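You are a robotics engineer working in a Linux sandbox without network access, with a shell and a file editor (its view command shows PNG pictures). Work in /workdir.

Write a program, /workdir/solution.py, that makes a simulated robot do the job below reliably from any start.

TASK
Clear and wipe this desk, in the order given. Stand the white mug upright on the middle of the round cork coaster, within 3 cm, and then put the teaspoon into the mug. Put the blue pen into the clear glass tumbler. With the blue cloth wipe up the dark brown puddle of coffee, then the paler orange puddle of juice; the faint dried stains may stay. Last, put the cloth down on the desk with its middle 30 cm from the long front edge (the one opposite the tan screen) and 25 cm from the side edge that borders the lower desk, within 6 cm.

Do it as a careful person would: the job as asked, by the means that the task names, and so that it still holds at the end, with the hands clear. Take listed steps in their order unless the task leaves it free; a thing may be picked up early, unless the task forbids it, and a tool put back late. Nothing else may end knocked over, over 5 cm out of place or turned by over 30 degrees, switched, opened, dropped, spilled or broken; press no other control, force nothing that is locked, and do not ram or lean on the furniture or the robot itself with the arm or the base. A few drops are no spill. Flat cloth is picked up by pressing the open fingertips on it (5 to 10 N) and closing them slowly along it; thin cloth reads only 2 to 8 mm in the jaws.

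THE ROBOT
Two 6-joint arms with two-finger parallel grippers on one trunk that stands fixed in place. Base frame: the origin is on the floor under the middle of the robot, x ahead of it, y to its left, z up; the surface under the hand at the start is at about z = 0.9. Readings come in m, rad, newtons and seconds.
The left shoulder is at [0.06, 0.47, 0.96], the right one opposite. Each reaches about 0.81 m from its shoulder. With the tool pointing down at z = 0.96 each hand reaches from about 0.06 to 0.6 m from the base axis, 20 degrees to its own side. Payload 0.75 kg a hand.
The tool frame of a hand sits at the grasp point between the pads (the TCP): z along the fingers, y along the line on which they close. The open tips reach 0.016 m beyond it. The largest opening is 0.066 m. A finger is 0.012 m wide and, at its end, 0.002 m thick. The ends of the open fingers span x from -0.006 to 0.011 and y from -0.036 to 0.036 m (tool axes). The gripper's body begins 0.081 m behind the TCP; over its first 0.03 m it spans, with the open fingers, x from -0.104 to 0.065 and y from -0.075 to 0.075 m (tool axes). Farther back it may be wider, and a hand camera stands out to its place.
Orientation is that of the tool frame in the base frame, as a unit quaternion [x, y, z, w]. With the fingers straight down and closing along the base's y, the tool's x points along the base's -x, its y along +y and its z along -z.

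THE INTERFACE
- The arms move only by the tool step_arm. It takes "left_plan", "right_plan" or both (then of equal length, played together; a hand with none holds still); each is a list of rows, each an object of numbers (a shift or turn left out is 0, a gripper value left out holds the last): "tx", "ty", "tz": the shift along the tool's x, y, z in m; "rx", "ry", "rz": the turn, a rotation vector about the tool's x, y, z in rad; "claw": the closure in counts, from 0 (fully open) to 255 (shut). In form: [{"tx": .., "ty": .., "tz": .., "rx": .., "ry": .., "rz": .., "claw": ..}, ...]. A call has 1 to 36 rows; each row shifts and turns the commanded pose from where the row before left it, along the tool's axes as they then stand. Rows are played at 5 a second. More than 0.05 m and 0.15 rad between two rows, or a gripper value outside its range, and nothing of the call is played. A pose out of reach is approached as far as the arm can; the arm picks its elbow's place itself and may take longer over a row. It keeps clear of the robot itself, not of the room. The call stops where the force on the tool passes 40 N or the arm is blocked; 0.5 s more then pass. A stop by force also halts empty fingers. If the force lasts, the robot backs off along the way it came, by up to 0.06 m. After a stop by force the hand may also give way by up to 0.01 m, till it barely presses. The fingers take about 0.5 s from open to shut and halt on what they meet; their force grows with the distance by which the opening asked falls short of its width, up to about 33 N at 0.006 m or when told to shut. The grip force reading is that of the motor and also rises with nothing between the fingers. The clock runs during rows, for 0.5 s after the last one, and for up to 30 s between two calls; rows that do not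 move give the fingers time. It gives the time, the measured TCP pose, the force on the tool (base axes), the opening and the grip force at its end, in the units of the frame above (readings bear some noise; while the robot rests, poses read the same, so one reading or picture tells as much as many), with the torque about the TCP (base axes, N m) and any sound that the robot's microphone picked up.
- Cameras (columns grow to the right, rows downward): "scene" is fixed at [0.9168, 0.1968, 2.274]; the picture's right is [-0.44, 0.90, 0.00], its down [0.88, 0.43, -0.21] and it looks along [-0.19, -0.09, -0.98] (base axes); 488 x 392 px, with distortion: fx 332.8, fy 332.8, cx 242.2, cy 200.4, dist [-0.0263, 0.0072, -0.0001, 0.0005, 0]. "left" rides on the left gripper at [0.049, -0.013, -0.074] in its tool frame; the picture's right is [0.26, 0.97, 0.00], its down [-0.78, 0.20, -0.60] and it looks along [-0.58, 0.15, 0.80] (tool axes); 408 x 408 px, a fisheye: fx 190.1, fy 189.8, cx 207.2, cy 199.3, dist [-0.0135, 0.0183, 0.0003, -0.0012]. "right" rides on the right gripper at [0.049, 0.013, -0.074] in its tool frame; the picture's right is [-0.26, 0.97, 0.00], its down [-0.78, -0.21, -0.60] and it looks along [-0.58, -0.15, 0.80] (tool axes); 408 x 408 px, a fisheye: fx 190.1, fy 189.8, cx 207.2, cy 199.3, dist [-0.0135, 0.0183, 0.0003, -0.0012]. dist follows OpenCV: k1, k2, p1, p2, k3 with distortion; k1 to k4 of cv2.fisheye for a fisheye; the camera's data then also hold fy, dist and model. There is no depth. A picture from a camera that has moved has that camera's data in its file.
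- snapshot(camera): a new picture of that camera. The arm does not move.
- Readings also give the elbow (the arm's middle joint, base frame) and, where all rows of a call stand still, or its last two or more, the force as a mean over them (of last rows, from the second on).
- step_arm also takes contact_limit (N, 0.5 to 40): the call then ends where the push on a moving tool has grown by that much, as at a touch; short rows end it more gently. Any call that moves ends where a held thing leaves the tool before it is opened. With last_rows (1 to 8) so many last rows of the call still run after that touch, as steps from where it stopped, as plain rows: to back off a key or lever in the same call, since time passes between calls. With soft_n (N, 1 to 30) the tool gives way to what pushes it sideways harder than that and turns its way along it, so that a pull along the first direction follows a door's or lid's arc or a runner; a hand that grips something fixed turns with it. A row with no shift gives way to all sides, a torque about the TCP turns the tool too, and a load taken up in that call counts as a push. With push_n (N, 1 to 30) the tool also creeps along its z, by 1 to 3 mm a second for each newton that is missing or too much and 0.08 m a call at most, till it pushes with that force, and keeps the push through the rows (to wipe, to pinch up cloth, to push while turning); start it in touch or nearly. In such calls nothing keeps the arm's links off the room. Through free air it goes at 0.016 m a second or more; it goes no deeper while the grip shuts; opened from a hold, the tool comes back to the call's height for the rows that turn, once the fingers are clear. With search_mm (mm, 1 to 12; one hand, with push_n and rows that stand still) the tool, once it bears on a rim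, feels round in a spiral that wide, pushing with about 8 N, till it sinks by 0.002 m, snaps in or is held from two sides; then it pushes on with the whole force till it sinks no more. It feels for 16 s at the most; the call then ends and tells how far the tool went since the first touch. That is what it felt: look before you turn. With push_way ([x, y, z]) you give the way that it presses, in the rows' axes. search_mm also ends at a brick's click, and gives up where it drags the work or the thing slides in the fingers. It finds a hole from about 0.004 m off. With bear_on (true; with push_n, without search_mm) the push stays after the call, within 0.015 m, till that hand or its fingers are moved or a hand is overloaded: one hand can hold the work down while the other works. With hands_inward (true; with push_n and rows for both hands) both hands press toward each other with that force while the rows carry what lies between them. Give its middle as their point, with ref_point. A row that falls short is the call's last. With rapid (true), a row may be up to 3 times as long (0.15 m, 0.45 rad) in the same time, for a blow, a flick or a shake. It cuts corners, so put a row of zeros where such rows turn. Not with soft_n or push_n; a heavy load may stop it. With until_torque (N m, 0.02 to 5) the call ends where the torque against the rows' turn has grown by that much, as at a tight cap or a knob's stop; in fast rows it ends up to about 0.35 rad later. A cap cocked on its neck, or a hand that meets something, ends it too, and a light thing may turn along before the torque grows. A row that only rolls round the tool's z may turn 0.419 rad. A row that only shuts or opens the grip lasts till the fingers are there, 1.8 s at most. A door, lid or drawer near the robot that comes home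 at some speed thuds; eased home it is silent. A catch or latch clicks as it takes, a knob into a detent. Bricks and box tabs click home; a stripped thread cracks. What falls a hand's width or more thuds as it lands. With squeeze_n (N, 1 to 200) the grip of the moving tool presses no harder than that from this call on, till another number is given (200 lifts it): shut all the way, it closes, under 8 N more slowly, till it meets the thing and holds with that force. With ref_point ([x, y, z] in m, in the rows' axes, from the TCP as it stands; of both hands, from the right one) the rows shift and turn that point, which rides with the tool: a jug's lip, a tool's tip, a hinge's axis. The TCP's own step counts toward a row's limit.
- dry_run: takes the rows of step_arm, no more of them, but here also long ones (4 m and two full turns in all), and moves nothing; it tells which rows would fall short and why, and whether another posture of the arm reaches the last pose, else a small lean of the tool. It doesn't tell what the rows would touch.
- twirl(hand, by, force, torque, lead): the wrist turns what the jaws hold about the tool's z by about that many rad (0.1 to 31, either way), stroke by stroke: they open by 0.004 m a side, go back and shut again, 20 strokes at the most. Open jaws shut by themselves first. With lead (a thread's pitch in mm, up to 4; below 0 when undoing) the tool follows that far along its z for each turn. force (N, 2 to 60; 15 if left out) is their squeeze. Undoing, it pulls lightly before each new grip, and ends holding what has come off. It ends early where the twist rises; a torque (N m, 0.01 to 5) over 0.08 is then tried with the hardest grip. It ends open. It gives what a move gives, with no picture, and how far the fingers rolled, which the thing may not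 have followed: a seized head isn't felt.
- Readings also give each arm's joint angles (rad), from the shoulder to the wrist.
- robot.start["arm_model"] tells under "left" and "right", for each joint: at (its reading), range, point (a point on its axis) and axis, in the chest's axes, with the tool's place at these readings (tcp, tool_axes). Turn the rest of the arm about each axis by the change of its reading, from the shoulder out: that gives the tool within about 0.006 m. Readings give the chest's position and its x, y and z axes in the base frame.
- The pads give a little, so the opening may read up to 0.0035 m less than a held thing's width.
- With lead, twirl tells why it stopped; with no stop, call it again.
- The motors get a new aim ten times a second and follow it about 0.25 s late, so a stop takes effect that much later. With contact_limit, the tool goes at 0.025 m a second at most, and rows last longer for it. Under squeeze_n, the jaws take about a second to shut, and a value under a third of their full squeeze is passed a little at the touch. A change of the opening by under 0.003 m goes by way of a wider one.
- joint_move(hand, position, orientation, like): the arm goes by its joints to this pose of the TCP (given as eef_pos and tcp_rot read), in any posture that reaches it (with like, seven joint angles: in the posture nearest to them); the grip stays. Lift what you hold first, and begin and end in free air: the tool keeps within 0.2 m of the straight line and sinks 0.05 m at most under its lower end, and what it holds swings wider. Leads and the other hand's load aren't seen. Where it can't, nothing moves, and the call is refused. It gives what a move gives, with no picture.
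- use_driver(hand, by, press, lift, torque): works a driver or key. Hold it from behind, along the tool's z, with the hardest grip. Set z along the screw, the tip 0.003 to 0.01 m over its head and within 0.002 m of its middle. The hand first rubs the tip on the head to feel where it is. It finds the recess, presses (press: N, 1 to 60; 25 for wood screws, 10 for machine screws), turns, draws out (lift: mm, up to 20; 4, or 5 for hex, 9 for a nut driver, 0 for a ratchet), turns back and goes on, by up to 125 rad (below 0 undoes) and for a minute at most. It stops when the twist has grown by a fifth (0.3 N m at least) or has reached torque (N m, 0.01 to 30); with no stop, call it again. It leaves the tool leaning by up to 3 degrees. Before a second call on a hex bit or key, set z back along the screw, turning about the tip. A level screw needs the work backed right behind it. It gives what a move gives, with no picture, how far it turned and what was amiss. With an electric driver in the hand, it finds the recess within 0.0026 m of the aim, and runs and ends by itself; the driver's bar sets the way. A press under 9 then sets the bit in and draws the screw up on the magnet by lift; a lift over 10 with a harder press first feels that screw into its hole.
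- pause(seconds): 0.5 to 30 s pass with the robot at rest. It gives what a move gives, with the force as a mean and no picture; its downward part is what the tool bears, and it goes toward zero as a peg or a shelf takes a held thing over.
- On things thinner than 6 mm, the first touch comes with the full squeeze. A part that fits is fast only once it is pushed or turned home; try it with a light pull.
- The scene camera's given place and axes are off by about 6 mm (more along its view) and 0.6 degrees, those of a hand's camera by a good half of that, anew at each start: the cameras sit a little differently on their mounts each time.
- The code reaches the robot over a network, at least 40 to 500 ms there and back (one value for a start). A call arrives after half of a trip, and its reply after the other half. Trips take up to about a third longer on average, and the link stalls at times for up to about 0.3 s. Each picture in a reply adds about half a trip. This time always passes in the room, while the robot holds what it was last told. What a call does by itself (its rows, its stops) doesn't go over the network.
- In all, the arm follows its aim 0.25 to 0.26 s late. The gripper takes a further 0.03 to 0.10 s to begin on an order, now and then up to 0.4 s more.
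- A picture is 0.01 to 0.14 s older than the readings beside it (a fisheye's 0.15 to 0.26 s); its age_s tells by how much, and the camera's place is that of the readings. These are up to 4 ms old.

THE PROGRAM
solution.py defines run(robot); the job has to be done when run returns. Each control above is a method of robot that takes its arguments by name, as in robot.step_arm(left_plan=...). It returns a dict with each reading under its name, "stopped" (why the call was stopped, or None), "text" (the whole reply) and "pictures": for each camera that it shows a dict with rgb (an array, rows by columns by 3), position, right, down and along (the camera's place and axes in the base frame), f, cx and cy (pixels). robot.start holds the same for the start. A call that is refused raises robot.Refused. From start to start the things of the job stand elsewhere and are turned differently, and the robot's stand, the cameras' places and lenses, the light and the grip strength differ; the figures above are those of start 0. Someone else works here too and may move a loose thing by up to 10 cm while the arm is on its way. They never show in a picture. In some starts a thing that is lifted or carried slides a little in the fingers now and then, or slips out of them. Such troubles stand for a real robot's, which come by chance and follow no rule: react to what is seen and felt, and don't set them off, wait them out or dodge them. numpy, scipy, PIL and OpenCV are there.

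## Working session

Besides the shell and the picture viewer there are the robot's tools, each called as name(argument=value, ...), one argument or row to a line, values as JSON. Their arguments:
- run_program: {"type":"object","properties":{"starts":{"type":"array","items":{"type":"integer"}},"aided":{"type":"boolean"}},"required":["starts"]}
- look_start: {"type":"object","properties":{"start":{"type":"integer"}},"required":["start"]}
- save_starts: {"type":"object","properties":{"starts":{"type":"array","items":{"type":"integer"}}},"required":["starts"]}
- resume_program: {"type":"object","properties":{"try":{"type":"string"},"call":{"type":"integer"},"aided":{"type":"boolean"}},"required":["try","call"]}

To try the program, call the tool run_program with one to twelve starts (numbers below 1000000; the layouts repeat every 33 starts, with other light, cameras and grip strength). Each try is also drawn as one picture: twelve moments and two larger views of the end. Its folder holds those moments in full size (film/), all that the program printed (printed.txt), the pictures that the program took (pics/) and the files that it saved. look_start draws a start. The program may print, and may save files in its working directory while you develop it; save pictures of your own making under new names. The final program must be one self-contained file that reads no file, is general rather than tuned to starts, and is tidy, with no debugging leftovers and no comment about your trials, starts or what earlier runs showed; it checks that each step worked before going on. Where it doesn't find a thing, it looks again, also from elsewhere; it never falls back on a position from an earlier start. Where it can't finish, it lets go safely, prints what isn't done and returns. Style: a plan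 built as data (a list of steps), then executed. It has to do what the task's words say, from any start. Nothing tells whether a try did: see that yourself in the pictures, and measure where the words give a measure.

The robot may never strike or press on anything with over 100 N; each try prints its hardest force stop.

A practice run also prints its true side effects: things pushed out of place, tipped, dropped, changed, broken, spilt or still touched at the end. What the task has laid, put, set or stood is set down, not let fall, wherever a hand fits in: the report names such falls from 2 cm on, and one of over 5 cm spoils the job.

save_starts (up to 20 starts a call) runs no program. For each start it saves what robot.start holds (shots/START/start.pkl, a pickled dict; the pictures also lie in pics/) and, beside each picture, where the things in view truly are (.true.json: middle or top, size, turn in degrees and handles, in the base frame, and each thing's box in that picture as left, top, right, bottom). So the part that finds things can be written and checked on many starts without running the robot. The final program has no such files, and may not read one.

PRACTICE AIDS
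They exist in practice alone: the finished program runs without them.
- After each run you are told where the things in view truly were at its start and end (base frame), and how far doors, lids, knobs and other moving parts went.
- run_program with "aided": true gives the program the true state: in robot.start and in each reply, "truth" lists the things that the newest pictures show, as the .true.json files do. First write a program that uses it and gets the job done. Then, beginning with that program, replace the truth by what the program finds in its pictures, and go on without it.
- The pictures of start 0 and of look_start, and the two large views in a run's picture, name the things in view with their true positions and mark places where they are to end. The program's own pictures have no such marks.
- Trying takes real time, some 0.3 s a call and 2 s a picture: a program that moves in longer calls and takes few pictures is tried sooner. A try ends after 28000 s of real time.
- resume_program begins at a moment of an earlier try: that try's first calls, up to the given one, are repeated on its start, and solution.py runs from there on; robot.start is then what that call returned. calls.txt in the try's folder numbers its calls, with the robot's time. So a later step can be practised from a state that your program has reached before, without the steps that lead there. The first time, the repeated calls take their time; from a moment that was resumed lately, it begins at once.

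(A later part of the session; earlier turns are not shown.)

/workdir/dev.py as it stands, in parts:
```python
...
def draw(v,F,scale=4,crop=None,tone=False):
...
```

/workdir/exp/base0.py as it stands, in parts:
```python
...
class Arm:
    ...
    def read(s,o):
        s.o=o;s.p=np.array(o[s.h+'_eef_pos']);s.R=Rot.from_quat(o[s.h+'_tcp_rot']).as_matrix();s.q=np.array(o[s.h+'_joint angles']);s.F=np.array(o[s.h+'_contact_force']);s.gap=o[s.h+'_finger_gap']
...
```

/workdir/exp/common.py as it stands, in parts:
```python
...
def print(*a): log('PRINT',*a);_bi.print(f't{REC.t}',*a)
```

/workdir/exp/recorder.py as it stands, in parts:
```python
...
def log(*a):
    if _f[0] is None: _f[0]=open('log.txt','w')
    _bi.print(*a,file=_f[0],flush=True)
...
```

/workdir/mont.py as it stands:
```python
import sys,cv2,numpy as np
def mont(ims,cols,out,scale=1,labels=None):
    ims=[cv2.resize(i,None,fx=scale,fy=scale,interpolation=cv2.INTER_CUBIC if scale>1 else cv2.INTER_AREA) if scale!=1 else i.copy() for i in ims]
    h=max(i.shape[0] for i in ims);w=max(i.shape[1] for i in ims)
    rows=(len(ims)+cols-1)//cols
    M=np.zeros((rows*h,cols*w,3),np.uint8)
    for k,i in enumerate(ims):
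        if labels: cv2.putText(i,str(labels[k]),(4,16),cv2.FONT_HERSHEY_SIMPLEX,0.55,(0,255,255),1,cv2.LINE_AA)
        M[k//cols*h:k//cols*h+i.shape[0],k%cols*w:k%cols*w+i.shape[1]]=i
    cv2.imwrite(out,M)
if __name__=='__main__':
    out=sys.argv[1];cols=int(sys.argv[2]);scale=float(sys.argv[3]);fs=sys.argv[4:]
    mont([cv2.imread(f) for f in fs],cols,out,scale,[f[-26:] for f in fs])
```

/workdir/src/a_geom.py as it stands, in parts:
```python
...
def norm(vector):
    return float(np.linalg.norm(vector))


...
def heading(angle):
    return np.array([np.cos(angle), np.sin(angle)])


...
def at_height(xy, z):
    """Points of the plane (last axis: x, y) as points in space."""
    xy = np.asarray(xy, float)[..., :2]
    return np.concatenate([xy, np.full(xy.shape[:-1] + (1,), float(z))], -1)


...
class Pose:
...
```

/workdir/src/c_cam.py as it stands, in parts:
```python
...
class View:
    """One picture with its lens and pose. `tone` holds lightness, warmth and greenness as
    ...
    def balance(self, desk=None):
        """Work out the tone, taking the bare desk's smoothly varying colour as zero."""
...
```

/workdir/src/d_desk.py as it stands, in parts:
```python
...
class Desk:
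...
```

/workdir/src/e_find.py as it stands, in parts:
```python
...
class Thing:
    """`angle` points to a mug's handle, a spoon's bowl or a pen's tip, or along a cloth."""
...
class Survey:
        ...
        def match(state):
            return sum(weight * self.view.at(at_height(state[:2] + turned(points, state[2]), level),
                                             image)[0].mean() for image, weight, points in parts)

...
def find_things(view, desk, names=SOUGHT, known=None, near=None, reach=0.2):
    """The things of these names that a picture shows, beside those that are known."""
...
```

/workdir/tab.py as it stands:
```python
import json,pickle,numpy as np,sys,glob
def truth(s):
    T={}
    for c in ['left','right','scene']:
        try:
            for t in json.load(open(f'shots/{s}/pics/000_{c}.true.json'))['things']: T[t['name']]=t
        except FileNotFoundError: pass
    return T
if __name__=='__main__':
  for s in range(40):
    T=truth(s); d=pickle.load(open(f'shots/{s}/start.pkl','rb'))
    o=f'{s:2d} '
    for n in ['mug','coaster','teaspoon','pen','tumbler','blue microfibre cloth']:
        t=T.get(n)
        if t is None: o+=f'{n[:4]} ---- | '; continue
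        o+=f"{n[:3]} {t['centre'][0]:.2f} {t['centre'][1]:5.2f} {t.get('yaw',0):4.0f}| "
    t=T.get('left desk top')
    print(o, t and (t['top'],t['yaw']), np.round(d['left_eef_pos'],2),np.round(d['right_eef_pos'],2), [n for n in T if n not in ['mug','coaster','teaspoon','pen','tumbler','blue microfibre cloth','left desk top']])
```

run_program(
  starts=[2,3,4,5,6,7,8,9,10,11,12,24],
  aided=true,
)

```text
start 2: the program ran to its end; ended at 260 s after 132 calls; force stops 0; side effects: coaster was pushed out of place; picture: runs/013_start2/film.png
truly, at the start (base frame, m): mug middle [0.479, 0.017, 0.947], turned -45.0 degrees; coaster middle [0.653, -0.032, 0.903], turned -149.0 degrees; teaspoon middle [0.551, 0.087, 0.907], turned 119.0 degrees; pen middle [0.638, 0.14, 0.905], turned -40.0 degrees; tumbler middle [0.718, 0.232, 0.946], turned -57.0 degrees; blue microfibre cloth middle [0.443, -0.251, 0.909], its own corners [[0.557, -0.235, 0.903], [0.531, -0.246, 0.925], [0.529, -0.25, 0.928], [0.556, -0.237, 0.901]], 14% lying open; left desk top top [0.962, -0.113, 0.9], turned -135.0 degrees
truly, at the end (base frame, m): mug middle [0.519, 0.001, 0.953], turned 47.0 degrees; coaster middle [0.516, -0.009, 0.903], turned -169.0 degrees; teaspoon middle [0.521, 0.121, 0.907], turned 95.0 degrees; pen middle [0.638, 0.14, 0.905], turned -40.0 degrees; tumbler middle [0.718, 0.232, 0.946], turned -57.0 degrees; blue microfibre cloth middle [0.443, -0.251, 0.909], its own corners [[0.557, -0.235, 0.903], [0.531, -0.246, 0.925], [0.529, -0.25, 0.928], [0.556, -0.237, 0.901]], 14% lying open; left desk top top [0.962, -0.113, 0.9], turned -135.0 degrees
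t86.9 While trying to stand the mug on the coaster: the coaster does not show where it was
t162.2 While trying to stand the mug on the coaster: the coaster does not show where it was
t258.5 Not done: stand the mug on the coaster; put the teaspoon into the mug; put the pen into the tumbler
end   #132 t258.5 w583

start 3: the program ran to its end; ended at 198 s after 107 calls; force stops 0; side effects: none; picture: runs/013_start3/film.png
truly, at the start (base frame, m): mug middle [0.38, -0.126, 0.947], turned -45.0 degrees; coaster middle [0.564, -0.206, 0.903], turned 40.0 degrees; teaspoon middle [0.475, -0.066, 0.907], turned 128.0 degrees; pen middle [0.569, -0.076, 0.905], turned -41.0 degrees; tumbler middle [0.669, 0.068, 0.946], turned 50.0 degrees; blue microfibre cloth middle [0.372, -0.393, 0.909], its own corners [[0.486, -0.377, 0.903], [0.461, -0.388, 0.925], [0.458, -0.392, 0.928], [0.485, -0.378, 0.901]], 14% lying open; left desk top top [0.891, -0.255, 0.9], turned -135.0 degrees
truly, at the end (base frame, m): mug middle [0.583, -0.165, 0.953], turned 15.0 degrees; coaster middle [0.564, -0.205, 0.903], turned 40.0 degrees; teaspoon middle [0.475, -0.066, 0.907], turned 128.0 degrees; pen middle [0.569, -0.076, 0.905], turned -41.0 degrees; tumbler middle [0.669, 0.068, 0.946], turned 50.0 degrees; blue microfibre cloth middle [0.372, -0.393, 0.909], its own corners [[0.486, -0.377, 0.903], [0.461, -0.388, 0.925], [0.458, -0.392, 0.928], [0.485, -0.378, 0.901]], 14% lying open; left desk top top [0.891, -0.255, 0.9], turned -135.0 degrees
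t100.8 While trying to stand the mug on the coaster: the mug does not show where it was
t122.0 While trying to stand the mug on the coaster: the coaster does not show where it was
t146.4 While trying to stand the mug on the coaster: the mug does not show where it was
t175.9 While trying to stand the mug on the coaster: the mug did not come to stand
t196.4 Not done: stand the mug on the coaster; put the teaspoon into the mug; put the pen into the tumbler
end   #107 t196.4 w438

start 4: the program ran to its end; ended at 326 s after 159 calls; force stops 0; side effects: none; picture: runs/013_start4/film.png
truly, at the start (base frame, m): mug middle [0.42, -0.178, 0.947], turned -45.0 degrees; coaster middle [0.61, -0.199, 0.903], turned -168.0 degrees; teaspoon middle [0.496, -0.057, 0.907], turned -59.0 degrees; pen middle [0.479, 0.062, 0.905], turned -26.0 degrees; tumbler middle [0.629, 0.172, 0.946], turned 26.0 degrees; blue microfibre cloth middle [0.337, -0.357, 0.909], its own corners [[0.451, -0.341, 0.903], [0.425, -0.353, 0.925], [0.423, -0.356, 0.928], [0.449, -0.343, 0.901]], 14% lying open; left desk top top [0.856, -0.219, 0.9], turned -135.0 degrees
truly, at the end (base frame, m): mug middle [0.621, -0.211, 0.953], turned -44.0 degrees; coaster middle [0.61, -0.199, 0.903], turned -168.0 degrees; teaspoon middle [0.496, -0.057, 0.907], turned -59.0 degrees; pen middle [0.479, 0.062, 0.905], turned -26.0 degrees; tumbler middle [0.629, 0.172, 0.946], turned 26.0 degrees; blue microfibre cloth middle [0.337, -0.357, 0.909], its own corners [[0.451, -0.341, 0.903], [0.425, -0.353, 0.925], [0.423, -0.356, 0.928], [0.449, -0.343, 0.901]], 14% lying open; left desk top top [0.856, -0.219, 0.9], turned -135.0 degrees
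t324.8 Not done: stand the mug on the coaster; put the teaspoon into the mug; put the pen into the tumbler
end   #159 t324.8 w666

start 5: the program ran to its end; ended at 110 s after 60 calls; force stops 1, the hardest at 40 N; side effects: none; picture: runs/013_start5/film.png
truly, at the start (base frame, m): mug middle [0.462, -0.024, 0.947], turned -45.0 degrees; coaster middle [0.682, -0.093, 0.903], turned 91.0 degrees; teaspoon middle [0.583, 0.062, 0.907], turned 117.0 degrees; pen middle [0.631, 0.144, 0.905], turned 129.0 degrees; tumbler middle [0.691, 0.297, 0.946], turned 71.0 degrees; blue microfibre cloth middle [0.443, -0.251, 0.909], its own corners [[0.557, -0.235, 0.903], [0.531, -0.246, 0.925], [0.529, -0.25, 0.928], [0.556, -0.237, 0.901]], 14% lying open; left desk top top [0.962, -0.113, 0.9], turned -135.0 degrees
truly, at the end (base frame, m): mug middle [0.47, -0.012, 0.947], turned -35.0 degrees; coaster middle [0.716, -0.092, 0.903], turned 106.0 degrees; teaspoon middle [0.583, 0.062, 0.907], turned 117.0 degrees; pen middle [0.631, 0.144, 0.905], turned 129.0 degrees; tumbler middle [0.691, 0.297, 0.946], turned 71.0 degrees; blue microfibre cloth middle [0.443, -0.251, 0.909], its own corners [[0.557, -0.235, 0.903], [0.531, -0.246, 0.925], [0.529, -0.25, 0.928], [0.556, -0.237, 0.901]], 14% lying open; left desk top top [0.962, -0.113, 0.9], turned -135.0 degrees
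t84.1 While trying to stand the mug on the coaster: the coaster does not show where it was
t85.5 While letting go: the right arm stopped: stopped in row 2 (right hand): the force on the tool passed its limit at 40 N (the readings are from after the stop); the commanded pose is now the measured one
t103.8 While trying to stand the mug on the coaster: no way to take the mug was found
t103.8 While trying to stand the mug on the coaster: no way to take the mug was found
t103.8 While trying to stand the mug on the coaster: no way to take the mug was found
t103.8 While trying to stand the mug on the coaster: no way to take the mug was found
t103.8 Not done: stand the mug on the coaster; put the teaspoon into the mug; put the pen into the tumbler
end   #60 t103.8 w258

start 6: the program ran to its end; ended at 287 s after 156 calls; force stops 0; side effects: none; picture: runs/013_start6/film.png
truly, at the start (base frame, m): mug middle [0.355, -0.057, 0.947], turned -45.0 degrees; coaster middle [0.561, -0.095, 0.903], turned 123.0 degrees; teaspoon middle [0.44, 0.018, 0.907], turned -33.0 degrees; pen middle [0.535, 0.136, 0.905], turned 81.0 degrees; tumbler middle [0.719, 0.136, 0.946], turned -6.0 degrees; blue microfibre cloth middle [0.372, -0.322, 0.909], its own corners [[0.486, -0.306, 0.903], [0.461, -0.317, 0.925], [0.458, -0.321, 0.928], [0.485, -0.307, 0.901]], 14% lying open; left desk top top [0.891, -0.184, 0.9], turned -135.0 degrees
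truly, at the end (base frame, m): mug middle [0.564, -0.092, 0.953], turned -36.0 degrees; coaster middle [0.551, -0.094, 0.903], turned 124.0 degrees; teaspoon middle [0.559, -0.095, 0.972], turned 176.0 degrees; pen middle [0.535, 0.136, 0.905], turned 81.0 degrees; tumbler middle [0.719, 0.136, 0.946], turned -6.0 degrees; blue microfibre cloth middle [0.372, -0.322, 0.909], its own corners [[0.486, -0.306, 0.903], [0.461, -0.317, 0.925], [0.458, -0.321, 0.928], [0.485, -0.307, 0.901]], 14% lying open; left desk top top [0.891, -0.184, 0.9], turned -135.0 degrees
t265.3 While trying to stand the mug on the coaster: the coaster does not show where it was
t285.4 Not done: stand the mug on the coaster; put the pen into the tumbler
end   #156 t285.4 w621

start 7: the program ran to its end; ended at 245 s after 128 calls; force stops 0; side effects: none; picture: runs/013_start7/film.png
truly, at the start (base frame, m): mug middle [0.407, -0.205, 0.947], turned -45.0 degrees; coaster middle [0.567, -0.266, 0.903], turned -37.0 degrees; teaspoon middle [0.523, -0.076, 0.907], turned -47.0 degrees; pen middle [0.616, 0.112, 0.905], turned -136.0 degrees; tumbler middle [0.646, 0.045, 0.946], turned -63.0 degrees; blue microfibre cloth middle [0.372, -0.393, 0.909], its own corners [[0.486, -0.377, 0.903], [0.461, -0.388, 0.925], [0.458, -0.392, 0.928], [0.485, -0.378, 0.901]], 14% lying open; left desk top top [0.891, -0.255, 0.9], turned -135.0 degrees
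truly, at the end (base frame, m): mug middle [0.182, -0.296, 0.947], turned -31.0 degrees; coaster middle [0.557, -0.274, 0.903], turned -44.0 degrees; teaspoon middle [0.523, -0.076, 0.907], turned -47.0 degrees; pen middle [0.616, 0.112, 0.905], turned -136.0 degrees; tumbler middle [0.646, 0.045, 0.946], turned -63.0 degrees; blue microfibre cloth middle [0.372, -0.393, 0.909], its own corners [[0.486, -0.377, 0.903], [0.461, -0.388, 0.925], [0.458, -0.392, 0.928], [0.485, -0.378, 0.901]], 14% lying open; left desk top top [0.891, -0.255, 0.9], turned -135.0 degrees
t117.6 While trying to stand the mug on the coaster: the coaster does not show where it was
t243.2 Not done: stand the mug on the coaster; put the teaspoon into the mug; put the pen into the tumbler
end   #128 t243.2 w546

start 8: the program ran to its end; ended at 204 s after 115 calls; force stops 0; side effects: none; picture: runs/013_start8/film.png
truly, at the start (base frame, m): mug middle [0.346, -0.076, 0.947], turned -45.0 degrees; coaster middle [0.542, -0.168, 0.903], turned -75.0 degrees; teaspoon middle [0.439, 0.018, 0.907], turned 171.0 degrees; pen middle [0.6, -0.008, 0.905], turned 129.0 degrees; tumbler middle [0.625, 0.195, 0.946], turned 177.0 degrees; blue microfibre cloth middle [0.372, -0.322, 0.909], its own corners [[0.486, -0.306, 0.903], [0.461, -0.317, 0.925], [0.458, -0.321, 0.928], [0.485, -0.307, 0.901]], 14% lying open; left desk top top [0.891, -0.184, 0.9], turned -135.0 degrees
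truly, at the end (base frame, m): mug middle [0.558, -0.152, 0.953], turned -14.0 degrees; coaster middle [0.538, -0.16, 0.903], turned -66.0 degrees; teaspoon middle [0.439, 0.018, 0.907], turned 171.0 degrees; pen middle [0.6, -0.008, 0.905], turned 129.0 degrees; tumbler middle [0.625, 0.195, 0.946], turned 177.0 degrees; blue microfibre cloth middle [0.372, -0.322, 0.909], its own corners [[0.486, -0.306, 0.903], [0.461, -0.317, 0.925], [0.458, -0.321, 0.928], [0.485, -0.307, 0.901]], 14% lying open; left desk top top [0.891, -0.184, 0.9], turned -135.0 degrees
t72.5 While trying to stand the mug on the coaster: the mug does not show where it was
t122.0 While trying to stand the mug on the coaster: the coaster does not show where it was
t202.5 Not done: stand the mug on the coaster; put the teaspoon into the mug; put the pen into the tumbler
end   #115 t202.5 w494

start 9: the program ran to its end; ended at 283 s after 130 calls; force stops 0; side effects: none; picture: runs/013_start9/film.png
truly, at the start (base frame, m): mug middle [0.419, 0.566, 0.947], turned 45.0 degrees; coaster middle [0.381, 0.757, 0.903], turned -42.0 degrees; teaspoon middle [0.327, 0.486, 0.907], turned 138.0 degrees; pen middle [0.252, 0.695, 0.905], turned -121.0 degrees; tumbler middle [0.19, 0.846, 0.946], turned -117.0 degrees; blue microfibre cloth middle [0.605, 0.514, 0.909], its own corners [[0.589, 0.627, 0.903], [0.6, 0.602, 0.925], [0.604, 0.6, 0.928], [0.59, 0.626, 0.901]], 14% lying open; left desk top top [0.467, 1.032, 0.9], turned -45.0 degrees
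truly, at the end (base frame, m): mug middle [0.393, 0.769, 0.953], turned 29.0 degrees; coaster middle [0.386, 0.763, 0.903], turned -40.0 degrees; teaspoon middle [0.327, 0.486, 0.907], turned 138.0 degrees; pen middle [0.238, 0.698, 0.904], turned -95.0 degrees; tumbler middle [0.19, 0.846, 0.946], turned -117.0 degrees; blue microfibre cloth middle [0.605, 0.514, 0.909], its own corners [[0.589, 0.627, 0.903], [0.6, 0.602, 0.925], [0.604, 0.6, 0.928], [0.59, 0.626, 0.901]], 14% lying open; left desk top top [0.467, 1.032, 0.9], turned -45.0 degrees
t138.3 While trying to stand the mug on the coaster: the coaster does not show where it was
t193.0 While trying to stand the mug on the coaster: the mug did not come to stand
t235.9 While trying to stand the mug on the coaster: the left arm stopped: stopped in row 8 (left hand): the held thing left the tool; the commanded pose is now the measured one
t281.1 Not done: stand the mug on the coaster; put the teaspoon into the mug; put the pen into the tumbler
end   #130 t281.1 w601

start 10: the program ran to its end; ended at 156 s after 89 calls; force stops 5, the hardest at 40 N; side effects: used mug is still touched; picture: runs/013_start10/film.png
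truly, at the start (base frame, m): mug middle [0.46, -0.165, 0.947], turned -45.0 degrees; coaster middle [0.611, -0.048, 0.903], turned 149.0 degrees; teaspoon middle [0.402, -0.008, 0.907], turned -36.0 degrees; pen middle [0.5, 0.114, 0.905], turned -107.0 degrees; tumbler middle [0.669, 0.102, 0.946], turned 15.0 degrees; blue microfibre cloth middle [0.372, -0.322, 0.909], its own corners [[0.486, -0.306, 0.903], [0.461, -0.317, 0.925], [0.458, -0.321, 0.928], [0.485, -0.307, 0.901]], 14% lying open; left desk top top [0.891, -0.184, 0.9], turned -135.0 degrees
truly, at the end (base frame, m): mug middle [0.622, -0.037, 0.959], turned 23.0 degrees; coaster middle [0.609, -0.051, 0.903], turned 144.0 degrees; teaspoon middle [0.402, -0.008, 0.907], turned -36.0 degrees; pen middle [0.5, 0.114, 0.905], turned -107.0 degrees; tumbler middle [0.669, 0.102, 0.946], turned 15.0 degrees; blue microfibre cloth middle [0.372, -0.322, 0.909], its own corners [[0.486, -0.306, 0.903], [0.461, -0.317, 0.925], [0.458, -0.321, 0.928], [0.485, -0.307, 0.901]], 14% lying open; left desk top top [0.891, -0.184, 0.9], turned -135.0 degrees
t142.4 While trying to stand the mug on the coaster: the right arm stopped: stopped in row 3 (right hand): the force on the tool passed its limit at 40 N (the readings are from after the stop); the commanded pose is now the measured one
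t146.9 While letting go: the right arm stopped: stopped in row 2 (right hand): the force on the tool passed its limit at 40 N (the readings are from after the stop); the commanded pose is now the measured one
t150.1 While letting go: the right arm stopped: stopped in row 3 (right hand): the force on the tool passed its limit at 40 N (the readings are from after the stop); the commanded pose is now the measured one
t152.4 While letting go: the right arm stopped: stopped in row 4 (right hand): the force on the tool passed its limit at 40 N (the readings are from after the stop); the commanded pose is now the measured one
t156.1 While letting go: the right arm stopped: stopped in row 4 (right hand): the force on the tool passed its limit at 40 N (the readings are from after the stop); the commanded pose is now the measured one
Traceback (most recent call last):
  File "solution.py", line 1967, in run
    try: _run(r)
         ~~~~^^^
  File "solution.py", line 1874, in run
    undone = execute(cell, PLAN)
  File "solution.py", line 1865, in execute
    step.act(cell)
    ~~~~~~~~^^^^^^
  File "solution.py", line 1704, in stand_mug
    grip = plan_mug(cell.room("mug"), things["mug"], things["coaster"])
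                                      ~~~~~~^^^^^^^
KeyError: 'mug'

end   #89 t156.1 w378

start 11: the program ran to its end; ended at 230 s after 129 calls; force stops 0; side effects: none; picture: runs/013_start11/film.png
truly, at the start (base frame, m): mug middle [0.382, -0.045, 0.947], turned -45.0 degrees; coaster middle [0.498, -0.119, 0.903], turned -152.0 degrees; teaspoon middle [0.463, 0.057, 0.907], turned 179.0 degrees; pen middle [0.547, 0.092, 0.905], turned 132.0 degrees; tumbler middle [0.669, 0.082, 0.946], turned -161.0 degrees; blue microfibre cloth middle [0.372, -0.322, 0.909], its own corners [[0.486, -0.306, 0.903], [0.461, -0.317, 0.925], [0.458, -0.321, 0.928], [0.485, -0.307, 0.901]], 14% lying open; left desk top top [0.891, -0.184, 0.9], turned -135.0 degrees
truly, at the end (base frame, m): mug middle [0.502, -0.122, 0.953], turned -38.0 degrees; coaster middle [0.493, -0.114, 0.903], turned -150.0 degrees; teaspoon middle [0.463, 0.057, 0.907], turned 179.0 degrees; pen middle [0.547, 0.092, 0.905], turned 132.0 degrees; tumbler middle [0.669, 0.082, 0.946], turned -161.0 degrees; blue microfibre cloth middle [0.372, -0.322, 0.909], its own corners [[0.486, -0.306, 0.903], [0.461, -0.317, 0.925], [0.458, -0.321, 0.928], [0.485, -0.307, 0.901]], 14% lying open; left desk top top [0.891, -0.184, 0.9], turned -135.0 degrees
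t109.1 While trying to stand the mug on the coaster: the coaster does not show where it was
t209.8 While trying to stand the mug on the coaster: the coaster does not show where it was
t228.7 Not done: stand the mug on the coaster; put the teaspoon into the mug; put the pen into the tumbler
end   #129 t228.7 w509

start 12: the program ran to its end; ended at 234 s after 128 calls; force stops 0; side effects: none; picture: runs/013_start12/film.png
truly, at the start (base frame, m): mug middle [0.372, -0.065, 0.947], turned -45.0 degrees; coaster middle [0.516, -0.193, 0.903], turned -73.0 degrees; teaspoon middle [0.531, -0.057, 0.907], turned -42.0 degrees; pen middle [0.552, 0.066, 0.905], turned 173.0 degrees; tumbler middle [0.667, 0.127, 0.946], turned 64.0 degrees; blue microfibre cloth middle [0.372, -0.322, 0.909], its own corners [[0.486, -0.306, 0.903], [0.461, -0.317, 0.925], [0.458, -0.321, 0.928], [0.485, -0.307, 0.901]], 14% lying open; left desk top top [0.891, -0.184, 0.9], turned -135.0 degrees
truly, at the end (base frame, m): mug middle [0.518, -0.205, 0.953], turned -37.0 degrees; coaster middle [0.51, -0.194, 0.903], turned -74.0 degrees; teaspoon middle [0.531, -0.057, 0.907], turned -42.0 degrees; pen middle [0.552, 0.066, 0.905], turned 173.0 degrees; tumbler middle [0.667, 0.127, 0.946], turned 64.0 degrees; blue microfibre cloth middle [0.372, -0.322, 0.909], its own corners [[0.486, -0.306, 0.903], [0.461, -0.317, 0.925], [0.458, -0.321, 0.928], [0.485, -0.307, 0.901]], 14% lying open; left desk top top [0.891, -0.184, 0.9], turned -135.0 degrees
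t113.7 While trying to stand the mug on the coaster: the coaster does not show where it was
t214.2 While trying to stand the mug on the coaster: the coaster does not show where it was
t233.2 Not done: stand the mug on the coaster; put the teaspoon into the mug; put the pen into the tumbler
end   #128 t233.2 w524

start 24: the program ran to its end; ended at 3 s after 2 calls; force stops 0; side effects: none; picture: runs/013_start24/film.png
truly, at the start (base frame, m): mug middle [0.424, -0.451, 0.947], turned 0.0 degrees; coaster middle [0.601, -0.36, 0.903], turned -30.0 degrees; teaspoon middle [0.317, -0.191, 0.907], turned -89.0 degrees; pen middle [0.457, -0.258, 0.905], turned 1.0 degrees; tumbler middle [0.457, -0.174, 0.946], turned -161.0 degrees; blue microfibre cloth middle [0.541, -0.615, 0.909], its own corners [[0.61, -0.523, 0.903], [0.6, -0.549, 0.925], [0.601, -0.553, 0.928], [0.61, -0.525, 0.901]], 14% lying open; left desk top top [0.81, -0.15, 0.9], turned -90.0 degrees; spray bottle trigger middle [0.633, 0.345, 1.125], turned to -0.0 degrees (shut 0.0, open 20.0); spray bottle middle [0.62, 0.38, 1.035], turned 110.0 degrees
truly, at the end (base frame, m): mug middle [0.424, -0.451, 0.947], turned 0.0 degrees; coaster middle [0.601, -0.36, 0.903], turned -30.0 degrees; teaspoon middle [0.317, -0.191, 0.907], turned -89.0 degrees; pen middle [0.457, -0.258, 0.905], turned 1.0 degrees; tumbler middle [0.457, -0.174, 0.946], turned -161.0 degrees; blue microfibre cloth middle [0.541, -0.615, 0.909], its own corners [[0.61, -0.523, 0.903], [0.6, -0.549, 0.925], [0.601, -0.553, 0.928], [0.61, -0.525, 0.901]], 14% lying open; left desk top top [0.81, -0.15, 0.9], turned -90.0 degrees; spray bottle trigger middle [0.633, 0.345, 1.125], turned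 to -0.0 degrees (shut 0.0, open 20.0); spray bottle middle [0.62, 0.38, 1.035], turned 110.0 degrees
truly, parts that move: spray bottle trigger turns from 0 (shut) to 20 (open) degrees: -0 at the start, -0 to -0 on the way, -0 at the end
Traceback (most recent call last):
  File "solution.py", line 1967, in run
    try: _run(r)
         ~~~~^^^
  File "solution.py", line 1873, in run
    cell.prepare()
    ~~~~~~~~~~~~^^
  File "solution.py", line 1909, in _w
    r=f0(*a,**k);after(r,*a,**k);return r
  File "solution.py", line 1560, in prepare
    self.park()
    ~~~~~~~~~^^
  File "solution.py", line 1471, in park
    self.travel(arm, q)
    ~~~~~~~~~~~^^^^^^^^
  File "solution.py", line 1450, in travel
    path = self.room().route(arm.side, arm.q, q, max(arm.gap, gap or 0), self.load_points())
  File "solution.py", line 1120, in route
    raise Setback(f"no free way for the {side} arm")
<run_path>.Setback: no free way for the left arm

end   #2 t2.9 w7
```

```bash
cd /workdir && cat > lg.py <<'E'
import sys,re
run=sys.argv[1];a=int(sys.argv[2]) if len(sys.argv)>2 else 0;b=int(sys.argv[3]) if len(sys.argv)>3 else 10**9
n=0
for l in open(f'/workdir/runs/{run}/log.txt'):
    m=re.match(r'\s*#(\d+)',l)
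    if m: n=int(m.group(1))
    if not a<=n<=b or 'prepare' in l or '/park' in l or l.startswith('X '): continue
    l=re.sub(r' w\d+','',l);l=re.sub(r'\s+',' ',l).replace('[ ','[').replace('array','').replace('/glide','').replace('stand_mug/','').replace('put_into/','').replace("'centre': ",'').replace('np.float64','').replace('np.float32','')
    print(l[:200])
E
python lg.py 013_start6 30 75; python lg.py 013_start4 0 1000 | grep -E 'MAP|GLANCE|PLAN' | head -12
```

```text
MAP mug [5 0](0.79) coaster [1 2](0.56) spoon [2 -1](0.75) pen [0 3](0.60) tumbler [1 2](0.92) cloth [-1 0](1.00) coffee @[0.189 0.109] juice @[0.059 0.059] 
PLAN mug right cost 0.44 tilt 28 [1.05 0.25 1.57 -0. 0.83 0.01] -> [0.65 0.65 0.9 0.2 1.14 -0.44] 
 #33 t75.1 reach_for/travel right p [0.312 -0.036 1.054] err [3 -1 1] F [-2.5 -6.3 -0.1] gap 0.0398 
 GLANCE scene ['mug'] {'mug': (([2, 0]), (0.54), -0.87)} true [-5 0] 
 GLANCE hand ['mug'] {'mug': (([2, 1]), (0.82), -0.7)} true [-5 0] 
 #36 t78.3 stand_mug right p [0.313 -0.022 0.985] err [-3 1 -1] F [0.3 0.5 5.5] gap 0.0398 
 #37 t80.5 take right grip (0.0, 4) p [0.313 -0.021 0.985] gap 0.0053 
 #38 t82.4 take right p [0.316 -0.024 1.01 ] err [1 -2 -11] F [-0.3 2.8 -11. ] gap 0.0049 
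 held mug off [-5 0 4] {[0.355, -0.059, 0.975], 'yaw': -46.0, 'tilt': 1, 'foot_top_z': [0.926, 1.024]} 
 #39 t86.0 bring_to/carry right p [0.527 -0.067 1.011] err [-1 2 -6] F [-10.5 -7.2 -4. ] gap 0.0049 
 held mug off [-6 -1 3] {[0.565, -0.102, 0.975], 'yaw': -46.0, 'tilt': 1, 'foot_top_z': [0.927, 1.024]} 
 #40 t86.9 bring_to/settle right p [0.527 -0.067 1.008] err [-1 2 -9] F [14. 11. -1.8] gap 0.0049 
 held mug off [-5 -1 3] {[0.565, -0.102, 0.972], 'yaw': -46.0, 'tilt': 1, 'foot_top_z': [0.924, 1.021]} 
 #41 t87.8 bring_to/settle right p [0.528 -0.068 1.015] err [0 1 -2] F [11.9 9.4 -3.6] gap 0.0049 
 held mug off [-5 -1 3] {[0.567, -0.103, 0.979], 'yaw': -46.0, 'tilt': 2, 'foot_top_z': [0.929, 1.028]} 
 GLANCE scene ['coaster'] {'coaster': (([-1, -1]), (0.34), 0.0)} true [-1 -2] 
 GLANCE hand ['coaster'] {'coaster': (([3, 1]), (0.6), 0.0)} true [-1 -2] 
 #44 t89.7 lower right p [0.528 -0.07 1.004] err [0 -1 0] F [25.8 19.1 2.2] gap 0.0049 
 held mug off [-5 -1 3] {[0.567, -0.105, 0.968], 'yaw': -47.0, 'tilt': 2, 'foot_top_z': [0.918, 1.018]} 
 #45 t91.4 lower/touch right p [0.527 -0.068 0.997] err [-1 1 5] F [22.1 17.9 1.6] gap 0.0049 
 held mug off [-4 -1 5] {[0.567, -0.103, 0.963], 'yaw': -46.0, 'tilt': 3, 'foot_top_z': [0.913, 1.012]} 
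 #46 t92.3 lower/touch right p [0.528 -0.07 0.993] err [0 -1 5] F [21.4 17.9 2.3] gap 0.0049 
 held mug off [-6 0 4] {[0.566, -0.103, 0.958], 'yaw': -46.0, 'tilt': 2, 'foot_top_z': [0.908, 1.007]} 
 #47 t93.2 lower/touch right p [0.528 -0.069 0.991] err [0 0 7] F [20. 15. 1.5] gap 0.0049 
 held mug off [-5 0 4] {[0.567, -0.103, 0.956], 'yaw': -46.0, 'tilt': 3, 'foot_top_z': [0.907, 1.006]} 
 #48 t94.1 lower/touch right p [0.528 -0.069 0.99 ] err [0 0 10] F [21.5 17.1 3.8] gap 0.0049 
 held mug off [-5 0 4] {[0.567, -0.103, 0.955], 'yaw': -46.0, 'tilt': 3, 'foot_top_z': [0.905, 1.005]} 
 #49 t96.3 let_go right grip (0.04, 4) p [0.528 -0.069 0.992] gap 0.04 
 #50 t98.5 let_go/withdraw right p [0.522 -0.082 1.065] err [1 -1 6] F [4.5 4.4 -4.8] gap 0.04 
 #51 t100.6 let_go/withdraw right p [0.514 -0.096 1.124] err [0 0 4] F [-21.1 -14.9 -12.9] gap 0.04 
MAP mug [-2 0](0.52) coaster -- spoon [1 0](0.74) pen [1 6](0.59) tumbler [1 1](0.92) cloth [-1 0](1.00) coffee @[0.189 0.109] juice @[0.059 0.059] 
MAP mug [-2 0](0.52) coaster -- spoon [1 0](0.74) pen [1 6](0.59) tumbler [1 1](0.92) cloth [-1 0](1.00) coffee @[0.189 0.109] juice @[0.059 0.059] 
 #55 t109.8 search/travel left p [0.238 -0.029 1.106] err [-1 2 -1] F [-5.7 20. -10.1] gap 0.0658 
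MAP mug [-2 0](0.52) coaster -- spoon [1 0](0.74) pen [1 6](0.59) tumbler [1 1](0.92) cloth [-1 0](1.00) coffee @[0.189 0.109] juice @[0.059 0.059] 
MAP mug [-2 0](0.52) coaster -- spoon [1 0](0.74) pen [1 6](0.59) tumbler [1 1](0.92) cloth [-1 0](1.00) coffee @[0.189 0.109] juice @[0.059 0.059] 
 #58 t113.7 search/travel left p [0.356 0.221 1.134] err [0 -2 1] F [12.8 -4.9 8.3] gap 0.0658 
MAP mug [-2 0](0.52) coaster -- spoon [1 0](0.74) pen [1 6](0.59) tumbler [1 1](0.92) cloth [-1 0](1.00) coffee @[0.189 0.109] juice @[0.059 0.059] 
MAP mug [-2 0](0.52) coaster -- spoon [1 0](0.74) pen [1 6](0.59) tumbler [1 1](0.92) cloth [-1 0](1.00) coffee @[0.189 0.109] juice @[0.059 0.059] 
 #61 t118.7 search/travel left p [0.168 0.074 1.17 ] err [2 1 -3] F [2.8 -4.3 -0.6] gap 0.0658 
MAP mug [-2 0](0.52) coaster -- spoon [1 0](0.74) pen [1 6](0.59) tumbler [1 1](0.92) cloth [-1 0](1.00) coffee @[0.189 0.109] juice @[0.059 0.059] 
MAP mug [-2 0](0.52) coaster -- spoon [1 0](0.74) pen [1 6](0.59) tumbler [1 1](0.92) cloth [-1 0](1.00) coffee @[0.189 0.109] juice @[0.059 0.059] 
 #64 t122.1 search/travel left p [0.023 -0.077 1.133] err [0 -1 -2] F [9.8 27.6 -15.8] gap 0.0658 
MAP mug [-2 0](0.52) coaster -- spoon [1 0](0.74) pen [1 6](0.59) tumbler [1 1](0.92) cloth [-1 0](1.00) coffee @[0.189 0.109] juice @[0.059 0.059] 
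MAP mug [-2 0](0.52) coaster -- spoon [1 0](0.74) pen [1 6](0.59) tumbler [1 1](0.92) cloth [-1 0](1.00) coffee @[0.189 0.109] juice @[0.059 0.059] 
 #68 t131.1 search/travel right p [0.153 -0.224 1.095] err [-1 -4 4] F [1.2 0. 6. ] gap 0.0659 
MAP mug [-2 0](0.52) coaster -- spoon [1 0](0.74) pen [1 6](0.59) tumbler [1 1](0.92) cloth [-1 0](1.00) coffee @[0.189 0.109] juice @[0.059 0.059] 
MAP mug [-2 0](0.52) coaster -- spoon [1 0](0.74) pen [1 6](0.59) tumbler [1 1](0.92) cloth [-1 0](1.00) coffee @[0.189 0.109] juice @[0.059 0.059] 
 #71 t135.8 search/travel right p [0.406 -0.292 1.191] err [0 2 0] F [-14.9 -1.6 -12.9] gap 0.0659 
MAP mug [-2 0](0.52) coaster -- spoon [1 0](0.74) pen [1 6](0.59) tumbler [1 1](0.92) cloth [-1 0](1.00) coffee @[0.189 0.109] juice @[0.059 0.059] 
MAP mug [-2 0](0.52) coaster -- spoon [1 0](0.74) pen [1 6](0.59) tumbler [1 1](0.92) cloth [-1 0](1.00) coffee @[0.189 0.109] juice @[0.059 0.059] 
 #74 t139.8 search/travel right p [0.168 -0.073 1.194] err [1 -2 -1] F [-2.2 -14.6 -13.1] gap 0.0659 
MAP mug [-2 0](0.52) coaster -- spoon [1 0](0.74) pen [1 6](0.59) tumbler [1 1](0.92) cloth [-1 0](1.00) coffee @[0.189 0.109] juice @[0.059 0.059] 
MAP mug [-2 0](0.52) coaster -- spoon [1 0](0.74) pen [1 6](0.59) tumbler [1 1](0.92) cloth [-1 0](1.00) coffee @[0.189 0.109] juice @[0.059 0.059] 
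MAP mug [-21 -5](0.53) coaster [-20 -3](0.60) spoon [-20 -3](0.85) pen [-13 -3](0.58) tumbler [-17 -1](0.90) cloth [-8 0](1.00) coffee @[0.188 0.11 ] juice @[0.063 0.055] 
MAP mug [-19 -2](0.58) coaster [-20 -3](0.60) spoon [-20 -4](0.84) pen [-8 -5](0.57) tumbler [-17 -1](0.94) cloth [-27 -10](1.00) coffee @[0.193 0.11 ] juice @[0.061 0.06 ] 
MAP mug [-5 3](0.69) coaster [-6 2](0.60) spoon [-6 0](0.86) pen [8 -4](0.57) tumbler [-5 1](0.95) cloth [-10 -3](1.00) coffee @[0.19 0.109] juice @[0.06 0.059] 
MAP mug [-5 -1](0.75) coaster [-7 -3](0.60) spoon [-6 -4](0.86) pen [13 -11](0.56) tumbler [-5 -6](0.91) cloth [-10 -6](1.00) coffee @[0.189 0.108] juice @[0.059 0.059] 
MAP mug [-4 -1](0.75) coaster [-7 -3](0.60) spoon [-6 -4](0.86) pen [12 -11](0.56) tumbler [-5 -6](0.91) cloth [-10 -6](1.00) coffee @[0.189 0.108] juice @[0.059 0.059] 
PLAN mug right cost 0.31 tilt 28 [0.83 0.08 1.8 -0.09 0.78 0.18] -> [0.5 0.55 1.07 0.11 1.04 -0.23] 
 GLANCE scene ['mug'] {'mug': (([2, 1]), (0.43), -0.87)} true [4 1] 
 GLANCE hand ['mug'] {'mug': (([0, -1]), (0.82), -0.87)} true [4 1] 
 GLANCE scene ['coaster'] {'coaster': (([-1, -1]), (0.43), 0.0)} true [7 3] 
 GLANCE hand ['coaster'] {'coaster': (([3, 2]), (0.63), 0.0)} true [7 3] 
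MAP mug [-7 -6](0.62) coaster -- spoon [-6 -4](0.87) pen [13 -11](0.56) tumbler [-5 -6](0.91) cloth [-10 -5](1.00) coffee @[0.189 0.108] juice @[0.059 0.059] 
MAP mug [-7 -6](0.62) coaster -- spoon [-6 -4](0.87) pen [13 -11](0.56) tumbler [-5 -6](0.91) cloth [-10 -5](1.00) coffee @[0.189 0.108] juice @[0.059 0.059] 
```

```bash
cd /workdir && cat >> dev.py <<'E'

NAMES={'mug':'mug','coaster':'coaster','spoon':'teaspoon','pen':'pen','tumbler':'tumbler','cloth':'blue microfibre cloth'}
def records(pattern,tag=None):
    for f in sorted(glob.glob(f'/workdir/runs/{pattern}/views.pkl')):
        for r in pickle.load(open(f,'rb')):
            r['run']=f.split('/')[-2].replace('_start','/');r['hand']=r['picture'].get('model')=='fisheye'
            if tag is None or tag(r): yield r
def load(r):
    p=dict(r['picture']);p['rgb']=cv2.imdecode(p['png'],1)[...,::-1]
    v=View(p);v.pose=Pose(*r['pose']);v.seen=np.unpackbits(r['seen'])[:v.seen.size].reshape(v.seen.shape)>0
    D=r['desk'] and Desk(**r['desk'])
    return v.balance(D),D,{k:Thing(**t) for k,t in r['things'].items()}
def true_of(r,k):
    t=r['truth'].get(NAMES[k])
    if not t: return None
    a=np.radians(t.get('yaw',0));return Thing(np.array(t['centre'][:2])-(0.019*heading(a) if k=='mug' else 0),a,t['centre'][2])
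E
cat > exp/t.py <<'E'
exec(open('/workdir/dev.py').read())
ims=[];lab=[];done=set()
for r in records('013*',lambda r:r['tag'].startswith('stand_mug/survey')):
    if r['run'] in done: continue
    done.add(r['run']);v,D,F=load(r);F=find_things(v,D);c=true_of(r,'coaster');m=true_of(r,'mug')
    ims.append(draw(v,F,6,(at_height(c.xy,0.93),26)));lab.append(f"{r['run']} {norm(c.xy-m.xy)*1e3:.0f}mm")
mont(ims,6,'v/a.png',1,lab)
E
python exp/t.py; python lg.py 013_start5 30 60|cut -c1-170
```

```text
MAP mug [4 -1](0.33) coaster [-1 3](0.51) spoon [-2 2](0.77) pen [-4 2](0.38) tumbler [-3 1](0.69) cloth [0 2](1.00) coffee @[0.187 0.11 ] juice @[0.06 0.06] 
PLAN mug right cost 1.49 tilt 50 [1.04 0.49 1.37 -0.72 0.61 0.97] -> [0.56 0.89 0.63 0.25 0.78 -0.33] 
 #33 t71.8 reach_for/travel right p [0.417 0.007 1.045] err [2 -3 0] F [-5.4 -11.8 -1.3] gap 0.0399 
 GLANCE scene ['mug'] {'mug': (([4, 2]), (0.4), -0.79)} true [-4 1] 
 GLANCE hand ['mug'] {'mug': (([3, -1]), (0.28), 1.4)} true [-4 1] 
 #36 t74.5 stand_mug right p [0.435 0.021 0.991] err [-1 -1 6] F [-7.1 -8.4 8.3] gap 0.0401 
 #37 t76.9 take right grip (0.0, 4) p [0.439 0.018 0.99 ] gap 0.0105 
 #38 t78.7 take right p [0.434 0.022 1.007] err [-2 1 -13] F [0.1 -1.6 -12.7] gap 0.0083 
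 held mug off [0 6 -7] {[0.463, -0.019, 0.962], 'yaw': -46.0, 'tilt': 7, 'foot_top_z': [0.909, 1.015]} 
 #39 t82.3 bring_to/carry right p [0.652 -0.062 1.001] err [0 -2 -16] F [-31.2 -16.4 -8.2] gap 0.0082 
 held mug off [-2 3 -6] {[0.691, -0.096, 0.957], 'yaw': -30.0, 'tilt': 7, 'foot_top_z': [0.904, 1.009]} 
 #40 t83.3 bring_to/settle right p [0.653 -0.064 1.008] err [1 -4 -8] F [6.2 3.9 -9.6] gap 0.0082 
 held mug off [-2 5 -5] {[0.691, -0.097, 0.964], 'yaw': -31.0, 'tilt': 8, 'foot_top_z': [0.911, 1.016]} 
 #41 t84.1 bring_to/settle right p [0.653 -0.062 1.015] err [1 -1 -1] F [28.1 16.8 -0.3] gap 0.0082 
 held mug off [-2 4 -5] {[0.692, -0.095, 0.972], 'yaw': -30.0, 'tilt': 8, 'foot_top_z': [0.919, 1.025]} 
 GLANCE scene ['coaster'] {'coaster': (([36, -1]), (0.42), 0.0)} true [38 -3] 
 GLANCE hand ['coaster'] {} true [38 -3] 
PRINT While trying to stand the mug on the coaster: the coaster does not show where it was 
 !! call 44 step_arm stopped in row 2 (right hand): the force on the tool passed its limit at 40 N (the readings are from after the stop); the commanded pose is now the m
PRINT While letting go: the right arm stopped: stopped in row 2 (right hand): the force on the tool passed its limit at 40 N (the readings are from after the stop); the c
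 #46 t87.4 come_to_rest/recover/withdraw right p [0.649 -0.062 1.008] err [1 0 -9] F [-25.8 -15.6 -9.6] gap 0.0082 
 held mug off [-2 4 -6] {[0.686, -0.097, 0.962], 'yaw': -31.0, 'tilt': 6, 'foot_top_z': [0.91, 1.015]} 
 #47 t91.0 come_to_rest/recover/set_down/carry right p [0.434 0.024 1.013] err [-2 2 -7] F [14.9 20.5 -2.5] gap 0.0077 
 held mug off [2 6 -7] {[0.466, -0.017, 0.968], 'yaw': -44.0, 'tilt': 9, 'foot_top_z': [0.914, 1.023]} 
 #48 t92.0 come_to_rest/recover/set_down/lower right p [0.435 0.024 0.997] err [-1 2 0] F [4.9 11.5 8.4] gap 0.0077 
 held mug off [1 5 -6] {[0.466, -0.017, 0.953], 'yaw': -45.0, 'tilt': 9, 'foot_top_z': [0.897, 1.008]} 
 #49 t93.5 come_to_rest/recover/set_down/lower/touch right p [0.435 0.024 0.996] err [0 3 11] F [1.4 7.7 11.1] gap 0.0077 
 held mug off [1 5 -4] {[0.467, -0.017, 0.953], 'yaw': -45.0, 'tilt': 9, 'foot_top_z': [0.897, 1.008]} 
 #50 t94.4 come_to_rest/recover/set_down/lower/touch right p [0.435 0.026 0.996] err [-1 4 15] F [2.2 9.5 16.3] gap 0.0077 
 held mug off [1 4 -5] {[0.467, -0.016, 0.953], 'yaw': -45.0, 'tilt': 9, 'foot_top_z': [0.897, 1.009]} 
 #51 t96.4 come_to_rest/recover/set_down/let_go right grip (0.04, 4) p [0.436 0.024 0.99 ] gap 0.039 
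 #52 t98.4 come_to_rest/recover/set_down/let_go/withdraw right p [0.416 0.013 1.058] err [0 1 10] F [0.4 -2.1 -9.3] gap 0.0396 
 #53 t100.2 come_to_rest/recover/set_down/let_go/withdraw right p [0.396 0. 1.111] err [1 0 4] F [0.1 -1.3 -9.3] gap 0.0396 
MAP mug [4 0](0.33) coaster [-2 3](0.50) spoon [-2 2](0.77) pen [-4 2](0.37) tumbler [-3 1](0.70) cloth [0 2](1.00) coffee @[0.187 0.11 ] juice @[0.06 0.06] 
PRINT While trying to stand the mug on the coaster: no way to take the mug was found 
MAP mug [4 0](0.32) coaster [-2 3](0.50) spoon [-3 3](0.77) pen [-4 2](0.36) tumbler [-3 1](0.68) cloth [0 2](1.00) coffee @[0.187 0.11 ] juice @[0.06 0.06] 
PRINT While trying to stand the mug on the coaster: no way to take the mug was found 
MAP mug [4 0](0.32) coaster [-2 3](0.50) spoon [-2 2](0.77) pen [-4 1](0.37) tumbler [-3 1](0.68) cloth [0 2](1.00) coffee @[0.187 0.11 ] juice @[0.06 0.06] 
PRINT While trying to stand the mug on the coaster: no way to take the mug was found 
MAP mug [4 0](0.32) coaster [-2 3](0.51) spoon [-2 2](0.76) pen [-4 1](0.37) tumbler [-3 1](0.69) cloth [0 2](1.00) coffee @[0.187 0.11 ] juice @[0.06 0.06] 
PRINT While trying to stand the mug on the coaster: no way to take the mug was found 
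MAP mug [4 0](0.32) coaster [-2 3](0.50) spoon [-2 2](0.77) pen [-2 -1](0.37) tumbler [-3 1](0.68) cloth [0 2](1.00) coffee @[0.187 0.11 ] juice @[0.06 0.06] 
MAP mug [4 0](0.33) coaster [-2 3](0.50) spoon [-2 2](0.78) pen [-2 -1](0.37) tumbler [-3 1](0.68) cloth [0 2](1.00) coffee @[0.187 0.11 ] juice @[0.06 0.06] 
PRINT Not done: stand the mug on the coaster; put the teaspoon into the mug; put the pen into the tumbler 
END #60 t103.8 
```

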